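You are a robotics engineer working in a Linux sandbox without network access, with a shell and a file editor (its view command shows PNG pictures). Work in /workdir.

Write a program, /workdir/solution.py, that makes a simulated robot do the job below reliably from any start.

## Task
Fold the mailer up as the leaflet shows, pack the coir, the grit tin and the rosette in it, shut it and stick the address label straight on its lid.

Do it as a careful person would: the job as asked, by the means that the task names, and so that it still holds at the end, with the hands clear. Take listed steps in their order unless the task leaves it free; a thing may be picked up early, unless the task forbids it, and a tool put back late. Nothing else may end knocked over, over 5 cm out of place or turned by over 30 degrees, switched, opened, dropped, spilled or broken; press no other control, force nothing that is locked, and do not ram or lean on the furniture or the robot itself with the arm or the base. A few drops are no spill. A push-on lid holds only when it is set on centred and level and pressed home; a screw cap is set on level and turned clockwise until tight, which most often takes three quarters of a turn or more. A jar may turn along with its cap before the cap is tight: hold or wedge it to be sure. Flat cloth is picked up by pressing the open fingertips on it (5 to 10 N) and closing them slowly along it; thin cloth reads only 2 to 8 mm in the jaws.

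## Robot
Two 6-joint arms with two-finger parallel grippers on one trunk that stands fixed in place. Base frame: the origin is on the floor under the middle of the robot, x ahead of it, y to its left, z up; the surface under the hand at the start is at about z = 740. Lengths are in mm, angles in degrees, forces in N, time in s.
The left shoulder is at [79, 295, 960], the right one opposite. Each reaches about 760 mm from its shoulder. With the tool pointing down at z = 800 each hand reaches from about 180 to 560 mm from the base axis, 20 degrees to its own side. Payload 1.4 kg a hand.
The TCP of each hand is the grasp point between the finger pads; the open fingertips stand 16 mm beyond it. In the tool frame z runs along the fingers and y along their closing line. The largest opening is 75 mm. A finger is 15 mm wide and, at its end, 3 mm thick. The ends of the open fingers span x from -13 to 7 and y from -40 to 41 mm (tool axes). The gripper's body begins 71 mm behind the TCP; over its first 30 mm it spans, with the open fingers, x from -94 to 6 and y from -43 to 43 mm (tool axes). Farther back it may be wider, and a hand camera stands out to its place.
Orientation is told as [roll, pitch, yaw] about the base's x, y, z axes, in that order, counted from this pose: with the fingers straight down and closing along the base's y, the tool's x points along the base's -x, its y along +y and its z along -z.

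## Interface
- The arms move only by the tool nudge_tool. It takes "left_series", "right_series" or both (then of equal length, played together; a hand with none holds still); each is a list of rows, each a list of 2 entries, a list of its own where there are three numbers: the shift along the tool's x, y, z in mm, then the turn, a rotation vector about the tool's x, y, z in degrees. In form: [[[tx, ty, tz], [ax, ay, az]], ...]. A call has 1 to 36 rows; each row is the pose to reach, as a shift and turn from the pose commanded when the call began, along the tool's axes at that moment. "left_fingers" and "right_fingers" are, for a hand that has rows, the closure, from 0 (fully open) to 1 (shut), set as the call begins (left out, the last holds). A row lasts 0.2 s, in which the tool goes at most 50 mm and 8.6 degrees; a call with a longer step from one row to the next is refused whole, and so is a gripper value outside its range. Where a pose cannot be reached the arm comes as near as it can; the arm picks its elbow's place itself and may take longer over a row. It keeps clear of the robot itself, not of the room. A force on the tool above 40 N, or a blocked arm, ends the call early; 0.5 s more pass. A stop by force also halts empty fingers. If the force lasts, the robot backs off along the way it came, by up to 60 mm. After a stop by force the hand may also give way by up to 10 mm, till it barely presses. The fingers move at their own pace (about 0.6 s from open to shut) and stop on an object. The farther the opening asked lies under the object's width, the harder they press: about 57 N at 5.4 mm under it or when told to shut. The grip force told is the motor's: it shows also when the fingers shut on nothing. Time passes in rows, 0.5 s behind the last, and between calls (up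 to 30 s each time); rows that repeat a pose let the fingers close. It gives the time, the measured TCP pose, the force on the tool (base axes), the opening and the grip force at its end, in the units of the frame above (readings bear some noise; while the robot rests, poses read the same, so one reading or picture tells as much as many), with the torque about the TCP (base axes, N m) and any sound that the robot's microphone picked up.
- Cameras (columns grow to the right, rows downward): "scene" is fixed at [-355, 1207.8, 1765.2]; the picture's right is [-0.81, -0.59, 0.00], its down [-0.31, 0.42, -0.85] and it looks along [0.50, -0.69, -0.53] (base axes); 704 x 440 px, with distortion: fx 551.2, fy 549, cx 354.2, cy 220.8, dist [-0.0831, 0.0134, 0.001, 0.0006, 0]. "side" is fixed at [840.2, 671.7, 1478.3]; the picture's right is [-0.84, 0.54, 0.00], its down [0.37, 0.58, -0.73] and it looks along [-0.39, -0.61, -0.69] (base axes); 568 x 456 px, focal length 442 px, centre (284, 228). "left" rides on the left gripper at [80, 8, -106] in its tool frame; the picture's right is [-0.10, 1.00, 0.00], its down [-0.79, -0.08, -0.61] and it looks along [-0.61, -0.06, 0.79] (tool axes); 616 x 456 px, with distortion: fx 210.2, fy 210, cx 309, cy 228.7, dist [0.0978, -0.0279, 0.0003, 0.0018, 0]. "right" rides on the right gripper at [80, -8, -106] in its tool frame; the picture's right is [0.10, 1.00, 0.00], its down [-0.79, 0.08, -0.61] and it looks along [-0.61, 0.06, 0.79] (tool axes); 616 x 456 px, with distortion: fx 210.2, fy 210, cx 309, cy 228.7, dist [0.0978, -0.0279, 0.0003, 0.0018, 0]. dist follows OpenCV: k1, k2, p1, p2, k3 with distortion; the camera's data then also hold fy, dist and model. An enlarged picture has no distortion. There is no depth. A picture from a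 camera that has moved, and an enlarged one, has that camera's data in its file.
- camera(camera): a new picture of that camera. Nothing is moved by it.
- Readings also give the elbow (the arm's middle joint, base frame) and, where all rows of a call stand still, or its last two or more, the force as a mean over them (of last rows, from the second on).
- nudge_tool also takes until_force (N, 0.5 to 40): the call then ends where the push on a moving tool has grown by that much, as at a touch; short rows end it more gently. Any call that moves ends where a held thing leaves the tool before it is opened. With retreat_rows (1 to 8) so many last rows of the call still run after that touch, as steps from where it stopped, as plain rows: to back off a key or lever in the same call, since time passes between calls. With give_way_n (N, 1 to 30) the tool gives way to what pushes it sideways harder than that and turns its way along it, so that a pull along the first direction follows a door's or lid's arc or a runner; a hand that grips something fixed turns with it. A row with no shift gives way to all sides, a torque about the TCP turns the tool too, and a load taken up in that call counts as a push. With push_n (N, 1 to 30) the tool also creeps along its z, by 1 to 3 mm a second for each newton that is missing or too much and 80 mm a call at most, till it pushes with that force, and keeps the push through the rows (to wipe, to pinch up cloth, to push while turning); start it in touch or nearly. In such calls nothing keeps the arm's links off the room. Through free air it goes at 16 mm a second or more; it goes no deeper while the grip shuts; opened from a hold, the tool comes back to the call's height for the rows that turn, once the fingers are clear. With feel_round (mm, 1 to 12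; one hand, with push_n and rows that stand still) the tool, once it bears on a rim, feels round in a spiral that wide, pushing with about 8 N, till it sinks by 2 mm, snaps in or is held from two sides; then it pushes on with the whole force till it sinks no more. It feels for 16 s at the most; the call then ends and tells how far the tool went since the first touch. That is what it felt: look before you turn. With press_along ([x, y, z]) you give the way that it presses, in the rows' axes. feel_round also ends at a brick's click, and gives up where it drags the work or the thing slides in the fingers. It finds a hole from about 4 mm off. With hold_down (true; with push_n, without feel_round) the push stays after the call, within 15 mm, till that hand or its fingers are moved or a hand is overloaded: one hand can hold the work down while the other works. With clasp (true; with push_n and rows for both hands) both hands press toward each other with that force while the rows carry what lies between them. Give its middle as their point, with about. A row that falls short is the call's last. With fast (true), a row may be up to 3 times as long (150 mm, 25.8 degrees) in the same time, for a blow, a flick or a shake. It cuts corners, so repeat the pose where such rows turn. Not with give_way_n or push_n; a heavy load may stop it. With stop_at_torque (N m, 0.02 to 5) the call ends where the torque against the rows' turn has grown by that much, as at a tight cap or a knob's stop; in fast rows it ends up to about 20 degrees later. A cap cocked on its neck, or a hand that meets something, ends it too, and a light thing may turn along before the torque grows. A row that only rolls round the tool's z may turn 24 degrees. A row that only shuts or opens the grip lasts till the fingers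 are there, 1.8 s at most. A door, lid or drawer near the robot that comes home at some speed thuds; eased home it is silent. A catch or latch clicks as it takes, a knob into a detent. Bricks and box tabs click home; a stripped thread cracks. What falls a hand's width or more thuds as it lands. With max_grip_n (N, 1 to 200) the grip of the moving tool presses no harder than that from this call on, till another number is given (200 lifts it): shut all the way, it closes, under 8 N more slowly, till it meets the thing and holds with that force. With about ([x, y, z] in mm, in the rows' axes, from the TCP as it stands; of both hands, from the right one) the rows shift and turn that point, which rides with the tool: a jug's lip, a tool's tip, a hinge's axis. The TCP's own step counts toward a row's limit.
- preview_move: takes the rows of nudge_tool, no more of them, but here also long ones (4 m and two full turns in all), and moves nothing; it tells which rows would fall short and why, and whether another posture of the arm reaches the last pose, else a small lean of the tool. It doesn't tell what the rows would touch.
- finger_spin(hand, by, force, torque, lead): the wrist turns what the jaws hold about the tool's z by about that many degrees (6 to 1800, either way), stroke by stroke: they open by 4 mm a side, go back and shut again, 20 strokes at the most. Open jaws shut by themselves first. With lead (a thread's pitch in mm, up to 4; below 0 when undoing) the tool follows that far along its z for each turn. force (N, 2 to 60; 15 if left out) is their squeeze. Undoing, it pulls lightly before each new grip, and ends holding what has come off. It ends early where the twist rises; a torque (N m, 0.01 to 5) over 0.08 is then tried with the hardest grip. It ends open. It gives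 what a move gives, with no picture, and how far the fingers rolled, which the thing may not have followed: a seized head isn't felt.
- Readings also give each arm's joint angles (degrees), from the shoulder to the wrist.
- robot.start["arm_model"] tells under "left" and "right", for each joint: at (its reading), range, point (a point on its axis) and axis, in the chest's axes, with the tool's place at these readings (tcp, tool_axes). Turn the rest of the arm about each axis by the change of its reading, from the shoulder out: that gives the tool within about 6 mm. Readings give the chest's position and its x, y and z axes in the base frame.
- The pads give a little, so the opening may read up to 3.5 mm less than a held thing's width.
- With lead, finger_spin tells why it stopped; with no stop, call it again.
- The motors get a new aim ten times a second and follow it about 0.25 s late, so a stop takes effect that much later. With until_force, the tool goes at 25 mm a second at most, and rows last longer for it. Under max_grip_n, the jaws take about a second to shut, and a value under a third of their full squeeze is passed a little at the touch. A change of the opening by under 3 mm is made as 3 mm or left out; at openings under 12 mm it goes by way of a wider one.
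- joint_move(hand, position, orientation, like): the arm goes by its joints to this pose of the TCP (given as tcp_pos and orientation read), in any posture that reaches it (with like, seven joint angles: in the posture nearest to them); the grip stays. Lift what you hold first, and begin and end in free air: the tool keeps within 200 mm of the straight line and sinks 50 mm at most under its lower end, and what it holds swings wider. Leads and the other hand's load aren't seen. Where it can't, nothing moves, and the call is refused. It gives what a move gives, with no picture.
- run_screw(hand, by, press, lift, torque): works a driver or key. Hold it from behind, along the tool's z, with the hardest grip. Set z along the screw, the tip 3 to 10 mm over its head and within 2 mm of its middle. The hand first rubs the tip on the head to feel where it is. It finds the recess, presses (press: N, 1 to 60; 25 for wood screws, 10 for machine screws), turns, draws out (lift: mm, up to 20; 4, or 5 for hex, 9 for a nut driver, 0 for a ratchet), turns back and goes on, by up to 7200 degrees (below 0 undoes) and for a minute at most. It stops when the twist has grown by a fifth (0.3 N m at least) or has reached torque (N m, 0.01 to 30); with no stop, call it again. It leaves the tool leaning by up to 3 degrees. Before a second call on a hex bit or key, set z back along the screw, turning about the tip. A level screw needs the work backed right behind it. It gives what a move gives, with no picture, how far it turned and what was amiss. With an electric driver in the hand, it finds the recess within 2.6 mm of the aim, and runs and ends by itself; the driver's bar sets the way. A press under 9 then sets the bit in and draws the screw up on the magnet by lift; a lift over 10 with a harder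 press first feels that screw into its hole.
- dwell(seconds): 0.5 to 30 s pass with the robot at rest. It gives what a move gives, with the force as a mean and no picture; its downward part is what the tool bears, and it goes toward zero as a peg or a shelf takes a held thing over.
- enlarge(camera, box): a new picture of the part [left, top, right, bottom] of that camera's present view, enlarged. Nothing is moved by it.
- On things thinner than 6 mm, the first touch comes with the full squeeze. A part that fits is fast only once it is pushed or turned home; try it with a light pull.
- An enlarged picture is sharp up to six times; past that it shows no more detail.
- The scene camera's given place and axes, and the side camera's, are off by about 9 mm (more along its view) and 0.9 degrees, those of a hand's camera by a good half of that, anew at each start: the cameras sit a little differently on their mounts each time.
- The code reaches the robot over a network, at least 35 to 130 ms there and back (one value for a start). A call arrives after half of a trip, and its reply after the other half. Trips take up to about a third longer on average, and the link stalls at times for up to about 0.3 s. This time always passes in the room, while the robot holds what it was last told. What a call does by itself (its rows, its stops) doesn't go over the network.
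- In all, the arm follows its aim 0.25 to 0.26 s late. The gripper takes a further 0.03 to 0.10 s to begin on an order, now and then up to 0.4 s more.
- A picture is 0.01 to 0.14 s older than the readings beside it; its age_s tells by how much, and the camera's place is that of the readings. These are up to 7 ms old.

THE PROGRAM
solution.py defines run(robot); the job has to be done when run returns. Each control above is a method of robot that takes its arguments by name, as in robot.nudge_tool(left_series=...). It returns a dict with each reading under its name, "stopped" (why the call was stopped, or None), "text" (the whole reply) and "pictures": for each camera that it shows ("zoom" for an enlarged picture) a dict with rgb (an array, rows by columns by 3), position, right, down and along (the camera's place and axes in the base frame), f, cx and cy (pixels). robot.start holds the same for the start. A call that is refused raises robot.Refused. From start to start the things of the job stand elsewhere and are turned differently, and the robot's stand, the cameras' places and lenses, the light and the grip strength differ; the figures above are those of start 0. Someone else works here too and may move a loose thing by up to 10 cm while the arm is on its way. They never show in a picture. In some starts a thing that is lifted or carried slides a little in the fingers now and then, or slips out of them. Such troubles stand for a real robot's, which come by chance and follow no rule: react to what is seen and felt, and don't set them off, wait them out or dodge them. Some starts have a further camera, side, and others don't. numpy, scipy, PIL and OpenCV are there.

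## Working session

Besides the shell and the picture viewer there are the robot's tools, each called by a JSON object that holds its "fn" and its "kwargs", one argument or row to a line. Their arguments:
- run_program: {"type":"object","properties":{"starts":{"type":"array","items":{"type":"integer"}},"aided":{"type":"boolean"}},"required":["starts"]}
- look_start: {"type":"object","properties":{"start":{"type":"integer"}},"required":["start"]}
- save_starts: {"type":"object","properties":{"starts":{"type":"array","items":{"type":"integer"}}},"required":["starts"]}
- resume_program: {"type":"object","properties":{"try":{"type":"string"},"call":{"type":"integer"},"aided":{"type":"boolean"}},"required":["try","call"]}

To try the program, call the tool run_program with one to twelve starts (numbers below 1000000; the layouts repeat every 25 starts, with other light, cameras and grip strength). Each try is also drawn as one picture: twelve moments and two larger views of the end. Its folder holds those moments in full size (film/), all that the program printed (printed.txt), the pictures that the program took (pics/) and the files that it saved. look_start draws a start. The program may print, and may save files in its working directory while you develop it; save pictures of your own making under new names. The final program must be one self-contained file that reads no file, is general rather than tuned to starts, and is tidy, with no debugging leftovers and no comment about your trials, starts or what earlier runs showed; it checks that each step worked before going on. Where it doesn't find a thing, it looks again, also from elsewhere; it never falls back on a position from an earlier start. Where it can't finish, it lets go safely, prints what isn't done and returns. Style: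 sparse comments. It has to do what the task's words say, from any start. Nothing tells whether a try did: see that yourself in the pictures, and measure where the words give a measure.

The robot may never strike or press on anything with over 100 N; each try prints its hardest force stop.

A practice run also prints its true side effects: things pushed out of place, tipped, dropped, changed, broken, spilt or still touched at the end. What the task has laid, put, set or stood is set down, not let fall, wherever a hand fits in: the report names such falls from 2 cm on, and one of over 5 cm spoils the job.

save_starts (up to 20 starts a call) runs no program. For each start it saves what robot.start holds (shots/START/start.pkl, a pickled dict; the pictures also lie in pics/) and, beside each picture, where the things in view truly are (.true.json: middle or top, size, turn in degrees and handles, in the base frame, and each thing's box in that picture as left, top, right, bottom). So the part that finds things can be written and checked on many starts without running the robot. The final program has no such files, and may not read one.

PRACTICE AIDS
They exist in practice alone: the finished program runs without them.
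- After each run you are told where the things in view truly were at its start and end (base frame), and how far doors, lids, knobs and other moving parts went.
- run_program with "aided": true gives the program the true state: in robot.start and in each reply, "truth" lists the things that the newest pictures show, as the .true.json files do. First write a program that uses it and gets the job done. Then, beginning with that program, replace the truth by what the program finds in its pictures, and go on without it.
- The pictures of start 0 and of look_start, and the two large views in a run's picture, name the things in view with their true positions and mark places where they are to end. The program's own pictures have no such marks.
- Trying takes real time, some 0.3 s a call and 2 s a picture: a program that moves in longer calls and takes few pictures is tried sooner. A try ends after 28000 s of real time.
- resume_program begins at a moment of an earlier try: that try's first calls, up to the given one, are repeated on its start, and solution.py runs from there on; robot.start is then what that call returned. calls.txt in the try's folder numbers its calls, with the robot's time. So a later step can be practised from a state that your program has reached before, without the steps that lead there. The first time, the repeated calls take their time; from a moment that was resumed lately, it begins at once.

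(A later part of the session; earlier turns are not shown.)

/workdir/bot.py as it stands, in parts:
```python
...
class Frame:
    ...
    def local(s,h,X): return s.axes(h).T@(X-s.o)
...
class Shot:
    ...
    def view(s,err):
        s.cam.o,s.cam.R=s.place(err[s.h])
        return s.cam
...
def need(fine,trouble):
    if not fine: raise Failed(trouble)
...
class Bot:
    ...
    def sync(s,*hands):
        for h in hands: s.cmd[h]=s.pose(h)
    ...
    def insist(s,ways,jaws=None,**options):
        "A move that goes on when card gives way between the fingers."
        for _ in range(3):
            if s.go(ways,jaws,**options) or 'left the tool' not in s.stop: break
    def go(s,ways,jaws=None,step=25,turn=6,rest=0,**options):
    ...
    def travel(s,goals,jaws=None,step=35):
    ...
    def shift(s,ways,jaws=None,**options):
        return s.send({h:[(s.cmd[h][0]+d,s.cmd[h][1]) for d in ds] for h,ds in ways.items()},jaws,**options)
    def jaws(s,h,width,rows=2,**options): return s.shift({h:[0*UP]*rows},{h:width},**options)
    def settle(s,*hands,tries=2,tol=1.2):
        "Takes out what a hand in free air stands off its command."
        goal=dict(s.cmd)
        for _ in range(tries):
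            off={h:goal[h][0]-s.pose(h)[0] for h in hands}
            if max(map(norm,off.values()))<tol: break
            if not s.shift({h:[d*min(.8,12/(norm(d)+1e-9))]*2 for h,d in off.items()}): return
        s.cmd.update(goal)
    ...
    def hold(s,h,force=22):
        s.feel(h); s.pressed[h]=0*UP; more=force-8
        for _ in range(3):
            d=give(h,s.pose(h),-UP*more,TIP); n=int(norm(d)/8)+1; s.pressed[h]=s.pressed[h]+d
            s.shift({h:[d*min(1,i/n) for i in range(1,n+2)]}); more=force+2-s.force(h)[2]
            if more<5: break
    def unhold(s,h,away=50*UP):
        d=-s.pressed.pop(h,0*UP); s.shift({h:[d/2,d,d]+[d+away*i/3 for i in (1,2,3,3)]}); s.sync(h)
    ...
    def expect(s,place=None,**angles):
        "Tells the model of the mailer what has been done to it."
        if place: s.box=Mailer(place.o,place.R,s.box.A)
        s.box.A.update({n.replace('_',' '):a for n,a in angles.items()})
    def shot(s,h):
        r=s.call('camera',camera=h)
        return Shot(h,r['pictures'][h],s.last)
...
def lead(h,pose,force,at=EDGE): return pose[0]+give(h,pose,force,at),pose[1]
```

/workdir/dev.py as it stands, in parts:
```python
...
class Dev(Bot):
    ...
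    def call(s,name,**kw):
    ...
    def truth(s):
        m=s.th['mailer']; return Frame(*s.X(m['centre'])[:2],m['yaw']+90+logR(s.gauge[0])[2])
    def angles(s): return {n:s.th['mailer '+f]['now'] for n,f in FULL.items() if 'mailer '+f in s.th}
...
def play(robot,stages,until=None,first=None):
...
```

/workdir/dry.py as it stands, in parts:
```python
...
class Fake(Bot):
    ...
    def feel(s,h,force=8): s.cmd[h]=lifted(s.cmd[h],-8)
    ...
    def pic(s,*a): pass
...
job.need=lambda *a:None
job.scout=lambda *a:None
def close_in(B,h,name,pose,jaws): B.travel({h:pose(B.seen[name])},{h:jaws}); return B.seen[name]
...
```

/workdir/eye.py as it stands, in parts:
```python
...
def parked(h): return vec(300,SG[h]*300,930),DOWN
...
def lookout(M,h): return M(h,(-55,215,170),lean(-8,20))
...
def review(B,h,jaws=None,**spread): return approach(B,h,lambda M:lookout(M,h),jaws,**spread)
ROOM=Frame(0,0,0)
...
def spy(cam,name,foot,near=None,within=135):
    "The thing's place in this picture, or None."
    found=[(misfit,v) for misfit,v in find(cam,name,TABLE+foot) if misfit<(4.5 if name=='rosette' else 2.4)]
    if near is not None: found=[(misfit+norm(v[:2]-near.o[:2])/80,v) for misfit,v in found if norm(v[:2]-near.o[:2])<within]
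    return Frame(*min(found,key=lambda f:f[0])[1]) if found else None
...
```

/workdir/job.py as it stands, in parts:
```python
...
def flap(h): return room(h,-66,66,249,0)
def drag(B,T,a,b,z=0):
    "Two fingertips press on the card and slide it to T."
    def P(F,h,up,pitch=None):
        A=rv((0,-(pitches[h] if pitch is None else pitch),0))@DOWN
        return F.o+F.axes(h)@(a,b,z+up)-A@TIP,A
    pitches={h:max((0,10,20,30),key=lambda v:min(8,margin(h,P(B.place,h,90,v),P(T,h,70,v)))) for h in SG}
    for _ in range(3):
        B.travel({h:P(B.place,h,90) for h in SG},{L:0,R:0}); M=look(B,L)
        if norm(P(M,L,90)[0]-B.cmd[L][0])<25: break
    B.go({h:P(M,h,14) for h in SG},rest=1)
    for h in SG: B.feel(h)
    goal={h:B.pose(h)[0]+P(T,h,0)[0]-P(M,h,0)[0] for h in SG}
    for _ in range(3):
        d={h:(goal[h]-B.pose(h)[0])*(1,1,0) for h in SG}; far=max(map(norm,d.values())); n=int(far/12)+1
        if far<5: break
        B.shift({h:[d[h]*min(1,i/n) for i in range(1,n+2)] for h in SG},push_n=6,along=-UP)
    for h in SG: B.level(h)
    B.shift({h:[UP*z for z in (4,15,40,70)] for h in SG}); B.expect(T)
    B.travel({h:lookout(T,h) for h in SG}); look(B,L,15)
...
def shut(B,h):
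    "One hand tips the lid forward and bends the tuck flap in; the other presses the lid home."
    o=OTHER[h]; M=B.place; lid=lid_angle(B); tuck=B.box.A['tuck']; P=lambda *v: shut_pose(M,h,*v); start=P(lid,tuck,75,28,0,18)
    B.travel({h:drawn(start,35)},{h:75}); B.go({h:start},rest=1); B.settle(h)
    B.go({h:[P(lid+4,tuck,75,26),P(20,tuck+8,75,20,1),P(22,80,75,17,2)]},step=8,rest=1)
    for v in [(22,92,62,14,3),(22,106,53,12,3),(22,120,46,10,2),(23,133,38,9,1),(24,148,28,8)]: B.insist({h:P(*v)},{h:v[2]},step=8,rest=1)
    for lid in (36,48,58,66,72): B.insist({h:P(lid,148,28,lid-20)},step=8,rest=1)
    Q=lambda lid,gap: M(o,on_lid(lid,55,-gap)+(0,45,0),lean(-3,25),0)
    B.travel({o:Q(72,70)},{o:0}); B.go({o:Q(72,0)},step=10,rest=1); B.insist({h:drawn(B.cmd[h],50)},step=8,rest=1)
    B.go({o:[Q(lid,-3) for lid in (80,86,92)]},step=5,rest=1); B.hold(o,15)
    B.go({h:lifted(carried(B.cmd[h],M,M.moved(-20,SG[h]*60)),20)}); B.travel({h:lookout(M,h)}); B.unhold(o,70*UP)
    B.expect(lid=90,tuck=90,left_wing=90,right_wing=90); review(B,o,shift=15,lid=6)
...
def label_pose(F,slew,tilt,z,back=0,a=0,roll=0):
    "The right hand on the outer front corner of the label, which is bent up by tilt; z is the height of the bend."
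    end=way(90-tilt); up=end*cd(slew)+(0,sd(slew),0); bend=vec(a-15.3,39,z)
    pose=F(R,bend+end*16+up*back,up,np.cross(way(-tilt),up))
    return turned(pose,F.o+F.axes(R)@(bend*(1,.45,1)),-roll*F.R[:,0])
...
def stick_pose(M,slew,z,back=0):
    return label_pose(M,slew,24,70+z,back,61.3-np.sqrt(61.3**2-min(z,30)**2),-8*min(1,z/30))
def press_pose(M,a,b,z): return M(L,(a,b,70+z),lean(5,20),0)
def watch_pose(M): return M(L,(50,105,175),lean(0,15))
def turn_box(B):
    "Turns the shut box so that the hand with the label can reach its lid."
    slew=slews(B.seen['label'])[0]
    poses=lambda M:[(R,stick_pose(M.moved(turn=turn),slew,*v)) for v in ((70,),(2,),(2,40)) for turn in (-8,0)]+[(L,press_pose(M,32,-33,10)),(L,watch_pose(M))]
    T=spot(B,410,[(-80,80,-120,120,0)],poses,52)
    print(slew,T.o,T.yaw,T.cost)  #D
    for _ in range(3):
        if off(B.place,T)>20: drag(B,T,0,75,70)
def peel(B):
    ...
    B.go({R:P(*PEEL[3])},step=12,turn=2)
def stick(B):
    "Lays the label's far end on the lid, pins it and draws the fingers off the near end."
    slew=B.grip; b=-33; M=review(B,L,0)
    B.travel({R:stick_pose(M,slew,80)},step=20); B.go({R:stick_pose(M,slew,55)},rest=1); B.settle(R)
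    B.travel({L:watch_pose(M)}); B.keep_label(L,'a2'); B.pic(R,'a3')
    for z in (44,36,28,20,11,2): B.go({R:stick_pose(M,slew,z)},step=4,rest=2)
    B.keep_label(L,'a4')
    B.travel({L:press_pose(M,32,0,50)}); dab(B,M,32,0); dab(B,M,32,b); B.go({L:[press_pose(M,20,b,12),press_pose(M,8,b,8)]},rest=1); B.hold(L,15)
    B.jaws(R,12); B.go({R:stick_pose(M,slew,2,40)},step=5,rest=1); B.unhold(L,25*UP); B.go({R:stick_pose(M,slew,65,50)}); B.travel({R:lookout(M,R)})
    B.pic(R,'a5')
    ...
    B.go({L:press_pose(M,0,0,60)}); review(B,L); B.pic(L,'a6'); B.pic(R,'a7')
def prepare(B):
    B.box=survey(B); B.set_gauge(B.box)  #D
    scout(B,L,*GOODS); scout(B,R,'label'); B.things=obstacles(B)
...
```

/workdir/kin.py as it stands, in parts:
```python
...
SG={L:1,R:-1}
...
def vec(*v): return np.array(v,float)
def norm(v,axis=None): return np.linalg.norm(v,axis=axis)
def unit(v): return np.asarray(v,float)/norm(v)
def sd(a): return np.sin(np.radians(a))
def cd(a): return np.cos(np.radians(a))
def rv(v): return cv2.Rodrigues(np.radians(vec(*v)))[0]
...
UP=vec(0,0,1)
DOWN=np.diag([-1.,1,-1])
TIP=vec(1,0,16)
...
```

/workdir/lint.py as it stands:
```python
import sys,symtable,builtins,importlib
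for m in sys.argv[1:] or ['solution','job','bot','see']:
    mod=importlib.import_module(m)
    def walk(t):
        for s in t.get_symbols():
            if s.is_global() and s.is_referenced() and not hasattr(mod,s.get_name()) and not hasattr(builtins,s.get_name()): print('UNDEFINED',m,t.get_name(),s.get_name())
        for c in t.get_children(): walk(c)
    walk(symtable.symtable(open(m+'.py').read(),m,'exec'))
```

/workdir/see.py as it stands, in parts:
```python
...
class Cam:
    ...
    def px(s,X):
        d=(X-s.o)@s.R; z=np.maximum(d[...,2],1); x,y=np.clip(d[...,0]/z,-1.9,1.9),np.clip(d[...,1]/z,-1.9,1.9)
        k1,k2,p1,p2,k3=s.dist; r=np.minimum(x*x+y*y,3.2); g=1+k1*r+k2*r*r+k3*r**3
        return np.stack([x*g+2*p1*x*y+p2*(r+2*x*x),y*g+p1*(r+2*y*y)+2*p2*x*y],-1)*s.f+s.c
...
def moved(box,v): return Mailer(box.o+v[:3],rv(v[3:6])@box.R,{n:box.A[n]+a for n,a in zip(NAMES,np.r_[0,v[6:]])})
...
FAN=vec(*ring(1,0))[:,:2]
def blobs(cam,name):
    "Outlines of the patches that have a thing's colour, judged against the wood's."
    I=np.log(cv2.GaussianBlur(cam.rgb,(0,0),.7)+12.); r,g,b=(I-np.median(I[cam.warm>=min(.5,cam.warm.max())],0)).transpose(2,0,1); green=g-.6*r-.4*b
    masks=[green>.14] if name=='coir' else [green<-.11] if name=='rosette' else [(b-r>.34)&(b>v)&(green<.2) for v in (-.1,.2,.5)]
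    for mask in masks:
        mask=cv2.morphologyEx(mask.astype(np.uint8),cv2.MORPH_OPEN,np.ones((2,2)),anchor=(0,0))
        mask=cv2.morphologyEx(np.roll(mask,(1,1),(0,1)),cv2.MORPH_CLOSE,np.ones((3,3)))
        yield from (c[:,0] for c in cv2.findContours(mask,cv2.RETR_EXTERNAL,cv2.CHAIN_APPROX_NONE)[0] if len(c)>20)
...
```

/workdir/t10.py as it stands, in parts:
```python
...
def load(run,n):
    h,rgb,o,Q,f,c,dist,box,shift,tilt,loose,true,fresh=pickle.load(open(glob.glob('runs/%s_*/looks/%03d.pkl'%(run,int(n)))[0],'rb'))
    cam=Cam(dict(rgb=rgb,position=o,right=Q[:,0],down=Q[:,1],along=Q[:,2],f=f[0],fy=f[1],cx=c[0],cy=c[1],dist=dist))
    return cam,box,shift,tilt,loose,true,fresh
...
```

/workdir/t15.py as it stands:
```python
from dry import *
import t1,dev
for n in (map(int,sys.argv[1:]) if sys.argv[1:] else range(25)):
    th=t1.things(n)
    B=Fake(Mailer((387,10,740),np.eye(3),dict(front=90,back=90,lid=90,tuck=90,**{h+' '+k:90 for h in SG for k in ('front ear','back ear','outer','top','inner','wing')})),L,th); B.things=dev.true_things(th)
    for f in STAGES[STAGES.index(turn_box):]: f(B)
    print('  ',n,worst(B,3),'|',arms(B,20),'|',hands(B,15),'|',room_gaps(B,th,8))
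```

View /workdir/v/a.png

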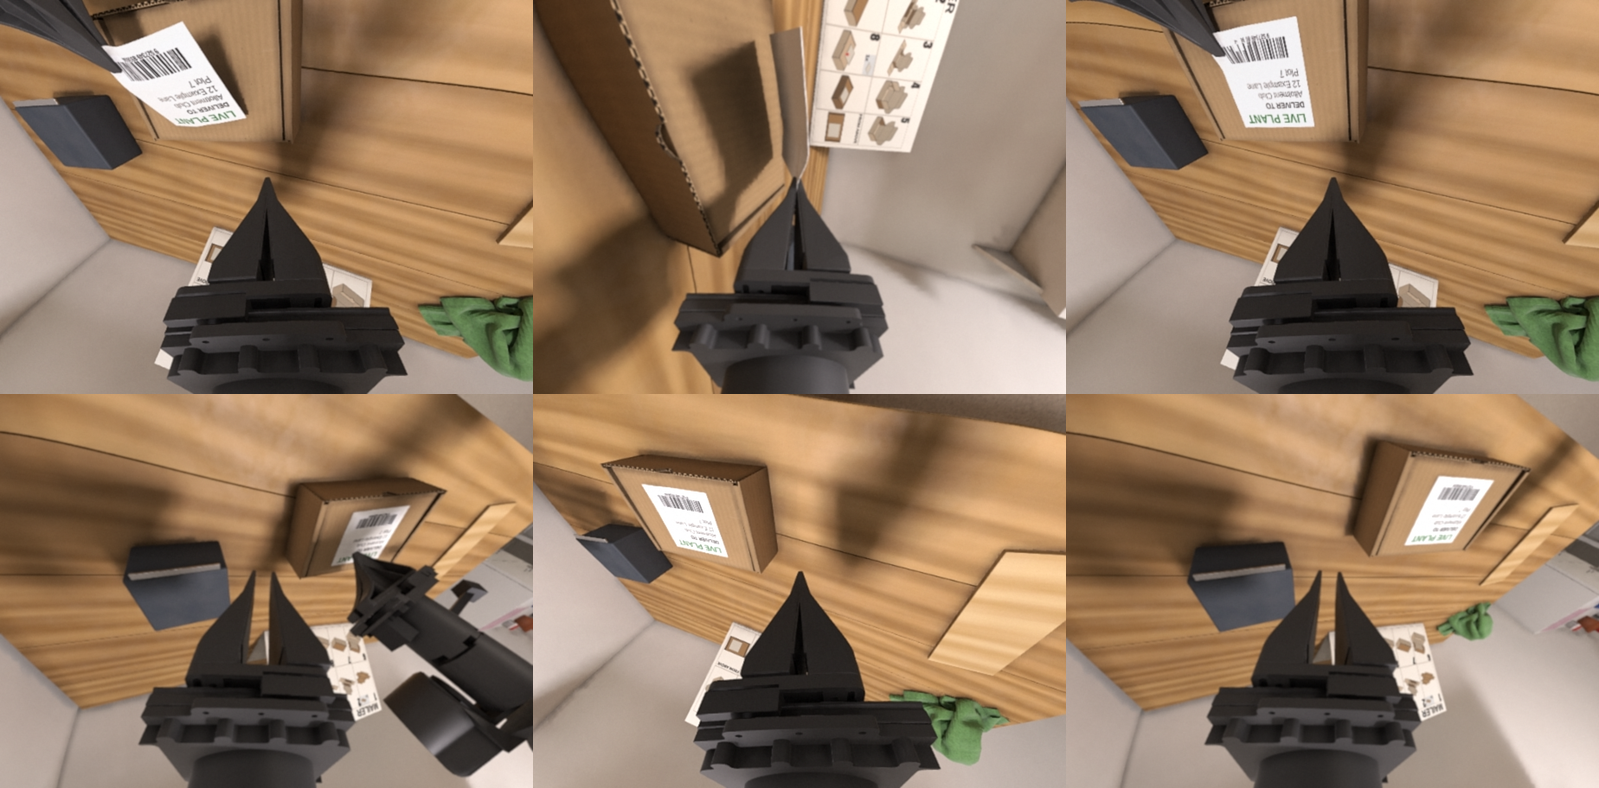

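```bash
cd /workdir && cat > t16.py <<'E'
from job import *
import pickle,glob,sys
def hanging(v):
    "The corners of the label's free tiles, in the axes of the held one, for its slip and its bends."
    dx,dy,slip,kink,*sag=v; out=[]; o,Q=vec(dx,dy-11,0),rv(UP*slip)@rv((0,kink,0))
    for column,bend in enumerate((0,sag[0],sag[1])):
        Q=Q@rv((-bend,0,0)); ends=[(30.7+30.7*cd(sag[2]),-30.7*sd(sag[2])),(30.7,0),(0,0)]+[(-30.7*cd(sag[2]),-30.7*sd(sag[2]))]*(column>0)
        out+=[o+Q@(x,y,z) for x,z in ends for y in (0,33.3)]; o=o+Q@(0,33.3,0)
    return np.array(out)
for f in sorted(glob.glob('keep/label_*a2.pkl')):
    rgb,o,Q,ff,c,dist,pose,slew,box,true,centre,t=pickle.load(open(f,'rb'))
    if not np.isscalar(slew): continue
    cam=Cam(dict(rgb=rgb,position=o,right=Q[:,0],down=Q[:,1],along=Q[:,2],f=ff[0],fy=ff[1],cx=c[0],cy=c[1],dist=dist))
    p0,T0=label_pose(ROOM,slew,0,0); H=pose[1]@T0.T; bend=pose[0]+H@(ROOM.o+(-15.3,-39,0)-p0)
    mean,spread=vec(0,0,0,8,7,2,2),vec(4,4,4,6,5,2,2)
    outline=lambda z: cam.px(hanging(mean+spread*z[:7])@H.T+bend+UP*z[7]*2)
    for blob in blobs(cam,'label'):
        reach=(blob@FAN.T).max(0); u=outline(np.zeros(8)); away=FAN@unit(cam.px(bend-H[:,0]*15)-u.mean(0))<.55
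        if cv2.contourArea(blob)<1500: continue
        best=least_squares(lambda z:np.r_[((outline(z)@FAN.T).max(0)-reach)[away],z],np.zeros(8),loss='soft_l1')
        print(f,len(blob),best.cost,mean+spread*best.x[:7],best.x[7],best.fun[:-8],np.sqrt(np.diag(np.linalg.inv(best.jac.T@best.jac)))[:7]*spread)
        im=cv2.resize(rgb,None,fx=2,fy=2)
        for p in outline(best.x): cv2.circle(im,tuple((p*2+.5).astype(int)),2,(255,0,0),-1)
        cv2.imwrite('v/a.png',im[:500,:800,::-1])
E
python3 t16.py
```

```text
keep/label_166_a2.pkl 446 223.05838453785475 [ 1.50004915e+02  2.50040949e+02  1.06912293e+01 -9.34697483e-02
 -1.55697735e+02  1.67132903e+00  1.89324149e+00] 69.34359454684211 [ 4.58892026  2.72722437  0.67967264 -1.41419766 -3.41169272 -5.17668656
 -0.18471991 -0.02044466  0.14522385  0.30099559  0.51850254 -0.27638144
 -5.85579348 -3.40979757 -0.73142959  1.9967841 ] [1.55042171 1.34732846 2.3738459  1.46013889 1.20282226 2.04037213
 1.99455034]
keep/label_166_a2.pkl 178 261.41640027604325 [ 297.86381751  260.72420429 -122.79046714  -32.84661686   23.94491244
    2.34939213    2.4071063 ] 49.97277228942431 [ 5.41287516  4.30978042 -0.08701872 -4.47788769 -8.56359601 -8.19179494
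  0.36377847 -0.42292464  1.61489873  5.41506612 -0.66562455  4.14582593
 -0.73679751 -0.82676518  0.23476242  1.28029752] [25.13452236  5.09629947  2.98116655  2.41177479  3.82427568  2.04460068
  2.02245849]
keep/label_166_a2.pkl 268 86.1076456831114 [  -6.9986123  -135.70059647  -42.71318848   22.03031289  -42.45435551
    1.56469855  -15.92486941] 11.047726595009715 [-8.16626486e-04  3.06442062e-02  6.00166868e-02  8.52991294e-02
  1.04768577e-01  1.17098220e-01  1.21447812e-01 -6.14421874e-02
 -1.72038221e-01 -2.70910135e-01  8.82158740e+00 -1.13317720e+00
 -5.26907758e+00  1.27038422e+00  6.98729602e-01 -5.49859898e-01] [ 5.15943129 11.22302805  2.99242851  1.33659234  1.95659007  2.0705583
 17.4488162 ]
keep/label_166_a2.pkl 1309 344.757913537515 [ 86.6356133  113.56332887  76.42449353 -36.84995056 -10.12569574
   1.90304967 -28.5732814 ] 52.20020495275944 [  8.94719397  23.73630478  -4.52999652 -34.33150498 -41.17015348
  -0.1818899   40.81876917  21.06223047  -0.12966442 -21.3127229
  -0.3401503    0.32407142  10.70160981  -0.96906779  -6.35521278
   0.12681182] [ 1.38781429  1.75343591  1.6367059   1.46347946  6.94498874  1.99022812
 13.68612268]
keep/label_166_a2.pkl 570 18.35307392591221 [-1.95383272  1.10362855 -0.35816943 14.79387277 10.65079764  2.16452713
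  3.27784551] 1.8869084621452674 [ 2.67589247e-01  1.87884625e-01  9.53759762e-02 -3.63238760e-03
 -1.02393210e-01 -6.42463841e-01  3.80015268e-01  1.22576657e-01
 -1.48424956e-02 -1.64567062e+01  1.00548281e-01 -3.90107055e-03
 -1.08084571e-01 -2.04902286e-01 -7.65872402e-01 -1.88579987e-01] [1.70122476 2.16739489 1.23526729 1.2457444  1.47982054 1.99006544
 2.46838342]
keep/label_166_a2.pkl 442 223.49295979035702 [ 150.62281307  250.28298309   10.53343401   -0.45894023 -155.71795834
    1.3706237     1.88453207] 69.4791431455559 [ 4.59105737  2.75119631  0.72384576 -1.35283367 -3.33731973 -5.09437297
 -0.06593842 -0.21564031  0.10598902  0.42039537  0.52824082 -0.28532134
 -5.92802935 -3.46813922 -0.77190113  1.97694074] [1.88793255 1.49428286 2.39510536 1.46003126 0.95918298 1.22437251
 1.9960349 ]
keep/label_166_a2.pkl 175 261.52093060418616 [ 296.53027271  260.5609081  -122.88972086  -32.47567824   23.84353256
    2.175849      2.28705428] 49.97080155401456 [ 5.50285743  4.37311424 -0.05464946 -4.47868889 -8.59751308 -8.56603421
  0.01213849 -0.02089487  1.78536667  5.32266409 -0.71698407  4.0969698
 -0.77982078 -0.81570459  0.26914051  1.3907961 ] [24.93489397  5.00967024  3.03390166  2.30733432  3.8830348   2.01061984
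  1.99574424]
keep/label_166_a2.pkl 1229 341.8946848792133 [ 87.29964175 113.04986675  76.61435206 -37.11385188  -9.84226481
   2.10716374 -27.91878797] 52.47192737575196 [ 9.33724910e+00  2.90773619e+01 -1.16409941e+00 -3.13262293e+01
 -4.04494706e+01 -1.92284433e-01  4.00780056e+01  2.06768558e+01
 -1.33387480e-01 -2.09345407e+01 -5.35185173e-01  6.68608787e-01
  9.42716755e+00 -1.54588341e+00 -6.67822755e+00  3.13771575e-02] [1.51948799 1.30812396 0.80325623 1.11492481 4.63263388 2.0032991
 5.6679279 ]
keep/label_166_a2.pkl 403 1.3179341822271697 [-1.79167495 -0.31466057  0.31554847 13.99098386 10.06818734  2.19154507
  2.26545498] 0.1904027571062979 [ 0.27064297  0.22140745  0.15708338  0.08205434  0.00143343 -0.5275729
  0.33907985  0.06800561 -0.39168791 -0.19467982  0.05318222  0.01488832
 -0.02442019 -0.06206451 -0.68831601 -0.21620348] [1.42283995 1.10980894 0.82389221 0.73027394 1.36611244 1.98992024
 1.85819078]
keep/label_166_a2.pkl 317 282.4128279113523 [ 210.18040869  213.29351287  -27.02973923 -174.26293142  -13.602727
    1.75535685   14.9314883 ] 73.01936832757397 [ 2.66900695  1.87157651  0.94660121 -0.04288339 -1.02944555 -1.94585271
  2.20094013 -4.07799064 -0.27508451  7.571773   32.4772174   8.19661979
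 -2.9881296  -4.66785216 -2.32374557  0.17872044] [138.67687958  51.00716754  26.22977933  19.7565415   11.26134916
   2.02184783  22.26595466]
keep/label_166_a2.pkl 273 176.59037663853442 [115.66772969 -50.12214908 -17.65182932  10.32729726 -18.01946337
   1.67216793   1.8683655 ] 79.3755741746937 [ 2.43884603  3.25330006  2.57809788  0.64115842 -3.03562734 -2.43561145
  2.54657405  0.10828147 -2.33739031  0.71465194 18.91836285 12.2212804
 -0.3337076  -6.38449745 -3.62184184 -0.61236369] [25.43316278 21.7367705   4.7265949   3.12326661  1.51282709  2.03984527
  2.00648264]
keep/label_166_a2.pkl 520 102.06490091711365 [ 4.12414088e+01 -2.77917523e+01  1.68311243e+01 -3.39294920e+01
 -4.89031639e+01  1.60576137e+00 -1.62247847e-05] 53.17565484059541 [ 0.61009201 -1.32346793 -3.30081032 -5.50149487 -0.46949021  0.91172766
  0.80965113  0.39357916 -0.04931458 -0.48884761  0.34344432 -3.44588666
 -0.37897903  2.7137554   1.08957148  1.20797996] [3.2219731  1.82315608 1.39803769 1.48365928 1.9374785  2.05796955
 3.36255011]
keep/label_166_a2.pkl 401 1.8724831536502324 [-2.1758167  -1.05660064 -0.32827455 13.91453276 10.55638178  2.2296356
  2.33410139] 0.008489101940895957 [ 0.46122639  0.41441138  0.33935491  0.24117197 -0.23947185 -0.70379606
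  0.21052717 -0.05682914 -0.09922177 -0.08348739  0.06785235  0.01891209
 -0.03131701 -0.0794119  -1.04048736 -0.29984754] [1.44233923 1.12999209 0.82689127 0.74602885 1.3879792  1.99858668
 1.86709225]
```

View /workdir/v/a.png

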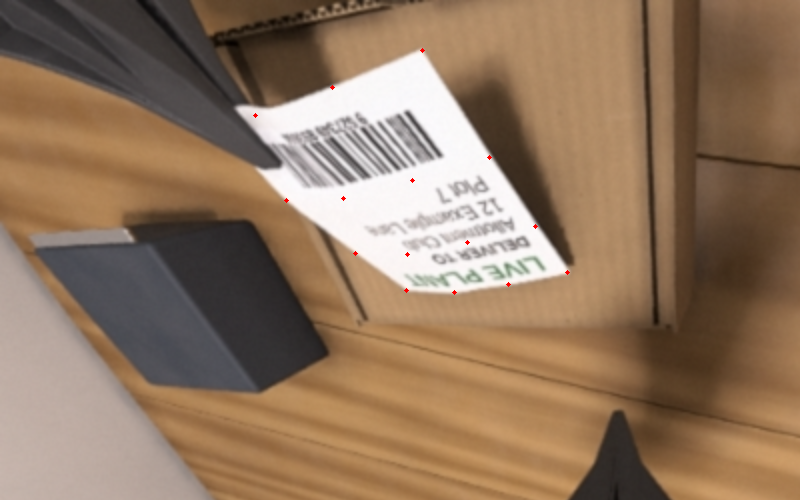

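```bash
cd /workdir && python3 - <<'E'
s=open('job.py').read()
s=s.replace('''def drag(B,T,a,b,z=0):''','''def drag(B,T,a,b,z=0,out=0):''').replace('''A=rv((0,-(pitches[h] if pitch is None else pitch),0))@DOWN''','''A=rv((0,-(pitches[h] if pitch is None else pitch),0))@rv((-SG[h]*out,0,0))@DOWN''')
s=s.replace("drag(B,T,0,75,70)","drag(B,T,0,75,70,14)")
s=s.replace('''    B.shift({h:[UP*z for z in (4,15,40,70)] for h in SG}); B.expect(T)''','''    B.shift({h:[UP*z for z in (4,15,40,70)] for h in SG}); B.sync(L,R); B.expect(T)''')
i=s.index('def stick(B)'); j=s.index('def prepare')
new='''def held_label(B,slew):
    "How far the label has shifted and turned in the fingers, or None if it is not seen there."
    (p,T),(p0,T0)=B.pose(R),label_pose(ROOM,slew,0,0); Q=T@T0.T
    return slip(B.shot(L).view(B.err),p+Q@(ROOM.o+(-15.3,-39,0)-p0),Q)
def dab(B,M,*spots):
    way=[]
    for a,b in spots:
        over=press_pose(M,a,b,18); way+=[over,over,*[lead(L,press_pose(M,a,b,3),-14*UP,TIP)]*3,press_pose(M,a,b,6),over]
    B.go({L:way},step=15,rest=1)
def stick(B):
    "Lays the label's far end on the lid, pins it and draws the fingers off the near end."
    slew=B.grip; M=review(B,L,0)
    B.travel({R:stick_pose(M,slew,80)},step=20); B.go({R:stick_pose(M,slew,62)},rest=1); B.settle(R)
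    B.travel({L:watch_pose(M)}); found=held_label(B,slew); print('slip',found)
    need(found is not None,'the label is not in the hand')
    P=lambda *v: stick_pose(M.moved(*-found[:2]),slew-found[2],*v)
    B.go({R:P(55)},rest=1); B.settle(R); B.go({R:[P(z) for z in (44,36,28,20,11,2)]},step=3,rest=2)
    B.travel({L:press_pose(M,32,0,50)}); dab(B,M,(32,0),(32,-33)); B.go({L:[press_pose(M,8,-33,18),press_pose(M,8,-33,8)]},rest=1); B.hold(L,15)
    B.jaws(R,12); B.go({R:P(2,40)},step=5,rest=1); B.unhold(L,25*UP); B.go({R:P(65,50)}); B.travel({R:lookout(M,R)})
def press(B):
    M=B.place; dab(B,M,(0,0),(32,33),(0,33),(-30,33),(-30,-33),(-30,0))
    B.go({L:press_pose(M,-30,0,60)}); M=review(B,L,lid=6,tuck=6); F=spy(B.shot(L).view(B.err),'label',70,M,60); print(F and (M.local(L,F.o),F.yaw-M.yaw)); B.pic(L,'a6'); B.pic(R,'a7')
'''
s=s[:i]+new+s[j:]
open('job.py','w').write(s)
s=open('see.py').read()
s+='''def hanging(dx,dy,turn,kink,sag,curl):
    "The corners of a label's free parts in the axes of the corner that is held."
    o,Q=vec(dx,dy-11,0),rv(UP*turn)@rv((0,kink,0)); corners=[]; end=30.7*vec(cd(curl),-sd(curl))
    for column,bend in enumerate((0,sag,curl)):
        Q=Q@rv((-bend,0,0)); line=[end+(30.7,0),(30.7,0),(0,0)]+[end*(-1,1)]*(column>0)
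        corners+=[o+Q@(x,y,z) for x,z in line for y in (0,33.3)]; o=o+Q@(0,33.3,0)
    return np.array(corners)
def slip(cam,bend,Q):
    "Shift and turn of a label that hangs from a corner at bend with the axes Q, or None."
    mean,spread=vec(0,0,0,13,9,2),vec(5,5,6,6,5,2)
    def outline(z): return cam.px(hanging(*mean+spread*z[:6])@Q.T+bend+UP*z[6]*2)
    first=outline(np.zeros(7)); free=FAN@unit(cam.px(bend-15*Q[:,0])-first.mean(0))<.55; found=[]
    for blob in blobs(cam,'label'):
        if cv2.contourArea(blob)>1500 and norm(blob.mean(0)-first.mean(0))<70:
            reach=(blob@FAN.T).max(0)
            found.append(least_squares(lambda z:np.r_[((outline(z)@FAN.T).max(0)-reach)[free],z],np.zeros(7),loss='soft_l1'))
    best=min(found,key=lambda f:f.cost,default=None)
    print('slip costs',[f.cost for f in found])  #D
    return spread[:3]*best.x[:3] if best and best.cost<14 else None
'''
open('see.py','w').write(s)
E
python3 lint.py job eye see; sed -i 's/^job.scout=lambda \*a:None/job.scout=lambda *a:None; job.held_label=lambda *a:np.zeros(3); job.spy=lambda *a,**k:None; Fake.shot=lambda s,h:type("S",(),{"view":lambda s,e:None})()/' dry.py; python3 t15.py 13 7
```

```text
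UNDEFINED see top a
UNDEFINED see top v
UNDEFINED see top m
0 [410. -10. 740.] 16 -7.633659210491828
0
slip [0. 0. 0.]
None
   13  |  |  | 
45 [410.   0. 740.] 20 -5.0
45
slip [0. 0. 0.]
None
   7  |  |  | 
```

{"fn": "resume_program", "kwargs": {
  "try": "166_start13",
  "call": 447,
  "aided": true
}}

```text
start 13: the program ran to its end; ended at 898 s after 68 calls; force stops 0; side effects: none; picture: runs/167_start13/film.png
truly, at the start (base frame, mm): mailer middle [409.0, 68.0, 741.0], turned -92.0 degrees; coir middle [368.0, 440.0, 760.0], turned 103.0 degrees; mailer inside top [413.0, 68.0, 743.0], turned -92.0 degrees; grit tin middle [451.0, 459.0, 760.0], turned 103.0 degrees; rosette middle [533.0, 477.0, 766.0], turned 103.0 degrees; address label middle [503.0, -289.0, 815.0], turned -79.0 degrees; label feeder middle [539.0, -282.0, 777.0], turned -79.0 degrees; mailer right inner wall middle [403.0, -145.0, 741.0], turned to 0.0 degrees (shut 90.0, open 0.0); goods board middle [451.0, 459.0, 744.0], turned 103.0 degrees; mailer right wall top middle [404.0, -107.0, 741.0], turned to 0.0 degrees (shut 90.0, open 0.0); mailer right front ear middle [308.0, -58.0, 741.0], turned to -0.0 degrees (shut 90.0, open 0.0); mailer right outer wall middle [405.0, -70.0, 741.0], turned to 0.0 degrees (shut 90.0, open 0.0); mailer right back ear middle [502.0, -63.0, 741.0], turned to 0.0 degrees (shut 90.0, open 0.0); mailer left inner wall middle [415.0, 281.0, 741.0], turned to 0.0 degrees (shut 90.0, open 0.0)
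truly, at the end (base frame, mm): mailer middle [430.0, -18.0, 741.0], turned -79.0 degrees; coir middle [433.0, -61.0, 754.0], turned -78.0 degrees; grit tin middle [420.0, -2.0, 754.0], turned 41.0 degrees; address label middle [431.0, -15.0, 817.0], turned -78.0 degrees; mailer right wall top middle [450.0, -116.0, 811.0], turned to 86.0 degrees (shut 90.0, open 0.0); mailer left wall top middle [410.0, 81.0, 811.0], turned to 82.7 degrees (shut 90.0, open 0.0); mailer right lid wing middle [446.0, -109.0, 789.0], turned to 89.0 degrees (shut 90.0, open 0.0); mailer right outer wall middle [450.0, -119.0, 776.0], turned to 89.6 degrees (shut 90.0, open 0.0); mailer right inner wall middle [449.0, -112.0, 777.0], turned to 93.4 degrees (shut 90.0, open 0.0); mailer left lid wing middle [409.0, 73.0, 789.0], turned to 89.0 degrees (shut 90.0, open 0.0); mailer left outer wall middle [409.0, 84.0, 776.0], turned to 89.6 degrees (shut 90.0, open 0.0); label feeder middle [539.0, -282.0, 777.0], turned -79.0 degrees; mailer left inner wall middle [411.0, 77.0, 777.0], turned to 96.6 degrees (shut 90.0, open 0.0); mailer lid middle [430.0, -18.0, 815.0], turned to 84.7 degrees (shut 90.0, open 0.0); mailer tuck flap middle [370.0, -30.0, 788.0], turned to 94.5 degrees (shut 90.0, open 0.0); mailer front wall middle [367.0, -30.0, 776.0], turned to 89.2 degrees (shut 90.0, open 0.0)
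truly, parts that move: mailer right inner wall turns from 90 (shut) to 0 (open) degrees: 0 at the start, 0 to 93.4 on the way, 93.4 at the end; mailer right wall top turns from 90 (shut) to 0 (open) degrees: 0 at the start, 0 to 86.3 on the way, 86 at the end; mailer right front ear turns from 90 (shut) to 0 (open) degrees: -0 at the start, -0 to 89.6 on the way, 89.6 at the end; mailer right outer wall turns from 90 (shut) to 0 (open) degrees: 0 at the start, 0 to 89.6 on the way, 89.6 at the end; mailer right back ear turns from 90 (shut) to 0 (open) degrees: 0 at the start, 0 to 0 on the way, 0 at the end; mailer left inner wall turns from 90 (shut) to 0 (open) degrees: 0 at the start, 0 to 96.7 on the way, 96.6 at the end; mailer left wall top turns from 90 (shut) to 0 (open) degrees: 82.7 at the start, 82.7 to 82.7 on the way, 82.7 at the end; mailer left outer wall turns from 90 (shut) to 0 (open) degrees: 89.6 at the start, 89.6 to 89.6 on the way, 89.6 at the end
```

```bash
cd /workdir && ./lg | grep -v "sett\|approach" | cut -c1-170
```

```text
== turn_box /447 t=788
0 [410. -10. 740.] 16 -7.633659210491828
448 drag:31 trav L -1 71 162 F -8 4 -2 w0 R 0 73 163 F -7 4 -2 w0
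449 drag:31 LOOK L q0.53 err 0 -2 r-0.0 t0 Ltop=91/83 Linn=88/97
450 drag:33 go L -4 70 87 F 0 2 3 w0 R -4 77 90 F 0 0 2 w0
451 drag:34 feel L -4 70 71 F 0 1 3 w0
452 drag:34 feel L -4 70 70 F -1 2 9 w0
453 drag:34 feel R -3 77 73 F -1 0 2 w0
454 drag:34 feel R -5 76 69 F 0 1 8 w0
455 drag:34 feel R -5 76 70 F 0 1 11 w0
456 drag:39 shif L -6 68 71 F -5 6 5 w0 R -1 78 70 F -10 1 7 w0 x=407 y=-2 yaw=10
457 drag:39 shif L -9 64 71 F -3 6 7 w0 R 0 79 70 F -10 -1 7 w0
458 drag:39 shif L -9 64 71 F -2 8 8 w0 R 3 80 70 F -11 -1 8 w0
459 drag:41 shif L -9 63 133 F 1 -1 -2 w0 R 14 82 126 F 1 0 -3 w0 lid=78 tuck=99 x=412 y=-6 yaw=12
460 drag:42 trav L -77 210 174 F 5 -2 2 w0 R -43 227 176 F 8 3 0 w0
461 drag:42 trav L -74 209 171 F -4 1 -1 w0 R -47 223 172 F 7 3 1 w0
462 drag:42 LOOK L q0.43 err 1 2 r-0.3 t0 lid=88/78 tuck=88/99 Ltop=90/83 Linn=88/97
== peel /462 t=808
463 park:5 go L -73 209 171 F -2 0 -1 w0 R -47 223 172 F 7 2 1 w0
464 park:6 trav L -46 321 178 F -6 1 -1 w0 R -174 262 180 F 5 1 0 w0
465 close_in:88 trav R -22 289 169 F -8 -2 -1 w35.9
466 SPY label err [-3.1 -0.9] r0.6 [503.0, -289.0, 815.0] 0
0
471 peel:358 trav R -32 331 137 F 1 0 3 w35.9 lab 3 0 75 r-2 t0 [814.0, 816.0]
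472 peel:358 trav R -33 332 92 F 1 0 4 w35.9
475 peel:358 go R -5 328 77 F -2 -1 4 w35.9
477 peel:359 go R -3 331 81 F 1 1 -5 w14 lab 3 0 78 r-2 t0 [814.0, 821.0]
478 peel:359 jaws R -3 330 81 F 2 1 -1 w0 lab 3 0 81 r-2 t0 [814.0, 828.0]
479 peel:361 go R -3 331 82 F 4 1 -4 w0 lab 3 0 82 r-2 t0 [814.0, 830.0]
480 peel:361 go R -4 331 87 F 4 1 -7 w0 lab 3 1 85 r-2 t8 [814.0, 835.0]
481 peel:361 go R -3 328 94 F 2 1 -6 w0 lab 2 1 88 r-2 t20 [814.0, 842.0]
482 peel:363 go R -2 333 102 F 0 -1 -5 w0 lab 2 -1 92 r-1 t19 [815.0, 850.0]
483 peel:363 go R -1 333 111 F 2 1 -5 w0 lab 1 -2 96 r0 t26 [815.0, 858.0]
484 peel:364 go R 0 331 162 F -1 1 -5 w0 lab -2 -2 141 r3 t38 [848.0, 914.0]
== stick /484 t=834
486 stick:376 LOOK L q0.47 err 0 0 r-0.5 t0 lid=87/78 tuck=87/99 Ltop=90/83 Linn=88/97
487 stick:377 trav R -25 39 149 F -1 2 4 w0 lab -4 2 134 r5 t39 [843.0, 904.0]
488 stick:377 go R -25 40 131 F 0 -2 4 w0 lab -4 2 116 r4 t39 [825.0, 887.0]
491 stick:378 trav L 52 102 174 F -8 6 -2 w0 lab -2 3 121 r5 t39 [830.0, 892.0]
slip costs [np.float64(19.857817587163723), np.float64(1.6393830590899676), np.float64(1.0544989890550909)]
slip [-3.9 -0.2 -1.3]
493 stick:381 go R -20 42 125 F -4 1 4 w0 lab 0 0 110 r5 t39 [819.0, 881.0]
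495 stick:381 go R -27 37 84 F -1 2 2 w0 lid=84 tuck=95 lab 1 1 82 r-0 t5 [813.0, 831.0]
496 stick:382 trav L 30 3 119 F 4 -3 1 w0 lab 2 1 82 r-0 t5 [813.0, 831.0]
497 dab:373 go L 33 -34 88 F -7 9 -1 w0 lid=90 tuck=90 lab 1 1 78 r-1 t1 [811.0, 825.0]
498 stick:382 go L 2 -27 77 F 6 -6 4 w0 lab 1 1 78 r-1 t1 [810.0, 825.0]
499 stick:382 hold L 3 -26 74 F 4 -5 8 w0 y=-8 lab 1 2 76 r-1 t2 [808.0, 824.0]
500 stick:382 hold L 3 -26 74 F 4 -4 10 w0
501 stick:382 hold L 3 -25 73 F 1 -3 15 w0
502 stick:383 jaws R -24 39 79 F 1 -1 3 w12.1 lab 1 1 75 r-0 t2 [808.0, 822.0]
503 stick:383 go R -61 37 97 F 2 0 -6 w12.1 lab 1 1 70 r-0 t2 [808.0, 812.0]
504 stick:383 unho L 10 -33 94 F -3 5 -2 w0
505 stick:383 go R -59 40 168 F -1 1 -3 w12.1
506 stick:383 trav R -47 215 175 F -7 -2 -3 w12.1
507 stick:383 trav R -55 213 170 F 7 2 2 w12.1
== press /507 t=878
508 dab:373 go L -25 41 86 F 5 -6 -1 w0 x=414 lab 1 1 70 r-0 t2 [809.0, 812.0]
509 dab:373 go L -39 12 85 F -2 2 -3 w0 lid=85 tuck=94 x=422 y=-15 lab 1 2 77 r-0 t4 [813.0, 821.0]
510 press:386 go L -37 9 125 F 1 -1 -3 w0
512 press:386 LOOK L q0.50 err -1 1 r-0.1 t0 lid=83/85 tuck=88/94 Ltop=90/83 Linn=88/97
(array([ 5.9, -8.5,  0. ]), np.float64(3.5642477358668785))
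== end /515 t=897
515 898.4 s camera
```

```bash
cd /workdir && cat > solution.py <<'E'
import sys; sys.path.insert(0,'/workdir')
from dev import *
from job import *
def shut_box(B):
    def one(tag,a,b,side,lift,force=12):
        M=B.truth(); B.travel({L:press_pose(M,a,b,30)}); B.go({L:press_pose(M,a,b,12)}); B.feel(L,force)
        if norm(side): B.shift({L:[vec(*side,0)*k for k in (.3,.6,1,1)]},push_n=force,along=-UP)
        was=B.angles(); B.shift({L:[UP*z for z in lift]}); B.sync(L); now=B.angles(); B.call('dwell',seconds=3)
        print('##',tag,*['%s %.1f>%.1f>%.1f'%(k,was[k],now[k],B.angles()[k]) for k in ('lid','back','tuck','front')])
    slow=(3,6,10,15,25,40,40); quick=(40,40,40)
    one('slow',-30,0,(0,0),slow); one('quick',-30,0,(0,0),quick); one('quick back',30,0,(0,0),quick); one('quick side',0,70,(0,0),quick)
    one('away',-30,0,(15,0),slow); one('slow',-30,0,(0,0),slow); one('near',-30,0,(-15,0),slow); one('left',-30,0,(0,15),slow); one('front',-52,0,(0,0),slow,20); one('front quick',-52,0,(0,0),quick,20)
def run(robot): play(robot,[shut_box],first='shut_box')
E
```

```text
(no output)
```

{"fn": "resume_program", "kwargs": {
  "try": "166_start13",
  "call": 447,
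  "aided": true
}}

```text
start 13: the program ran to its end; ended at 899 s after 64 calls; force stops 0; side effects: none; picture: runs/168_start13/film.png
truly, at the start (base frame, mm): mailer middle [409.0, 68.0, 741.0], turned -92.0 degrees; coir middle [368.0, 440.0, 760.0], turned 103.0 degrees; mailer inside top [413.0, 68.0, 743.0], turned -92.0 degrees; grit tin middle [451.0, 459.0, 760.0], turned 103.0 degrees; rosette middle [533.0, 477.0, 766.0], turned 103.0 degrees; address label middle [503.0, -289.0, 815.0], turned -79.0 degrees; label feeder middle [539.0, -282.0, 777.0], turned -79.0 degrees; mailer right inner wall middle [403.0, -145.0, 741.0], turned to 0.0 degrees (shut 90.0, open 0.0); goods board middle [451.0, 459.0, 744.0], turned 103.0 degrees; mailer right wall top middle [404.0, -107.0, 741.0], turned to 0.0 degrees (shut 90.0, open 0.0); mailer right front ear middle [308.0, -58.0, 741.0], turned to -0.0 degrees (shut 90.0, open 0.0); mailer right outer wall middle [405.0, -70.0, 741.0], turned to 0.0 degrees (shut 90.0, open 0.0); mailer right back ear middle [502.0, -63.0, 741.0], turned to 0.0 degrees (shut 90.0, open 0.0); mailer left inner wall middle [415.0, 281.0, 741.0], turned to 0.0 degrees (shut 90.0, open 0.0)
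truly, at the end (base frame, mm): coir middle [396.0, -39.0, 754.0], turned -91.0 degrees; address label middle [503.0, -289.0, 815.0], turned -79.0 degrees; mailer tuck flap middle [341.0, 5.0, 800.0], turned to 98.4 degrees (shut 90.0, open 0.0); mailer lid middle [403.0, 4.0, 821.0], turned to 79.5 degrees (shut 90.0, open 0.0); mailer front wall middle [337.0, 5.0, 776.0], turned to 89.4 degrees (shut 90.0, open 0.0); mailer left lid wing middle [399.0, 96.0, 796.0], turned to 88.9 degrees (shut 90.0, open 0.0); mailer left wall top middle [403.0, 104.0, 811.0], turned to 82.7 degrees (shut 90.0, open 0.0); mailer right lid wing middle [397.0, -88.0, 796.0], turned to 88.9 degrees (shut 90.0, open 0.0); mailer right wall top middle [400.0, -96.0, 811.0], turned to 86.2 degrees (shut 90.0, open 0.0); mailer left outer wall middle [403.0, 107.0, 776.0], turned to 89.6 degrees (shut 90.0, open 0.0); mailer right inner wall middle [400.0, -92.0, 777.0], turned to 93.2 degrees (shut 90.0, open 0.0); mailer back wall middle [465.0, 3.0, 776.0], turned to 90.9 degrees (shut 90.0, open 0.0); mailer right outer wall middle [400.0, -100.0, 776.0], turned to 89.6 degrees (shut 90.0, open 0.0); label feeder middle [539.0, -282.0, 777.0], turned -79.0 degrees
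truly, parts that move: mailer right inner wall turns from 90 (shut) to 0 (open) degrees: 0 at the start, 0 to 93.2 on the way, 93.2 at the end; mailer right wall top turns from 90 (shut) to 0 (open) degrees: 0 at the start, 0 to 86.3 on the way, 86.2 at the end; mailer right front ear turns from 90 (shut) to 0 (open) degrees: -0 at the start, -0 to -0 on the way, -0 at the end; mailer right outer wall turns from 90 (shut) to 0 (open) degrees: 0 at the start, 0 to 89.6 on the way, 89.6 at the end; mailer right back ear turns from 90 (shut) to 0 (open) degrees: 0 at the start, 0 to 0 on the way, 0 at the end; mailer left inner wall turns from 90 (shut) to 0 (open) degrees: 0 at the start, 0 to 96.7 on the way, 96.7 at the end; mailer left wall top turns from 90 (shut) to 0 (open) degrees: 82.7 at the start, 82.7 to 82.7 on the way, 82.7 at the end; mailer left outer wall turns from 90 (shut) to 0 (open) degrees: 89.6 at the start, 89.6 to 89.6 on the way, 89.6 at the end
```

```bash
cd /workdir && ./lg | grep "##\|!!\|Error" | cut -c1-170
```

```text
## slow lid 91.1>91.0>91.0 back 91.1>91.1>91.1 tuck 91.0>90.7>90.7 front 89.3>89.4>89.4
## quick lid 91.5>78.1>78.1 back 90.6>90.6>90.6 tuck 90.2>99.1>99.1 front 89.4>89.4>89.4
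## quick back lid 91.5>78.1>78.1 back 90.6>90.6>90.6 tuck 90.0>99.1>99.1 front 89.4>89.4>89.4
## quick side lid 91.5>78.2>78.2 back 90.6>90.6>90.6 tuck 89.9>99.1>99.1 front 89.4>89.4>89.4
## away lid 91.5>82.1>82.1 back 90.6>90.6>90.6 tuck 89.8>96.4>96.4 front 89.4>89.4>89.4
## slow lid 91.5>83.9>83.9 back 90.7>90.7>90.7 tuck 89.9>95.2>95.2 front 89.4>89.4>89.4
## near lid 91.2>91.1>91.1 back 90.9>91.0>91.0 tuck 90.2>90.3>90.3 front 89.4>89.4>89.4
## left lid 91.2>91.0>91.0 back 91.0>91.0>91.0 tuck 90.2>90.1>90.1 front 89.4>89.4>89.4
## front lid 91.2>89.9>89.9 back 90.9>90.9>90.9 tuck 90.0>89.8>89.8 front 89.4>89.4>89.4
## front quick lid 91.3>79.5>79.5 back 90.9>90.9>90.9 tuck 89.7>98.4>98.4 front 89.4>89.4>89.4
```

```bash
cd /workdir && python3 - <<'E'
s=open('job.py').read()
s=s.replace('''[(22,92,62,14,3),(22,106,53,12,3),(22,120,46,10,2),(23,133,38,9,1),(24,148,28,8)]''','''[(22,92,62,14,3),(22,106,54,12,3),(24,120,48,8,2)]''')
s=s.replace('''for lid in (36,48,58,66,72): B.insist({h:P(lid,148,28,lid-20)},step=8,rest=1)''','''for lid in (36,48,56,63,69): B.insist({h:P(lid,120,48,lid-25,1)},step=8,rest=1)''')
s=s.replace("B.travel({o:Q(72,70)},{o:0}); B.go({o:Q(72,0)}","B.travel({o:Q(70,70)},{o:0}); B.go({o:Q(70,0)}")
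open('job.py','w').write(s)
s=open('solution.py').read()
s=s.replace("def shut_box(B):\n","def shut_box(B):\n    shut(B,L); B.travel({R:parked(R)})\n")
open('solution.py','w').write(s)
E
```

```text
(no output)
```

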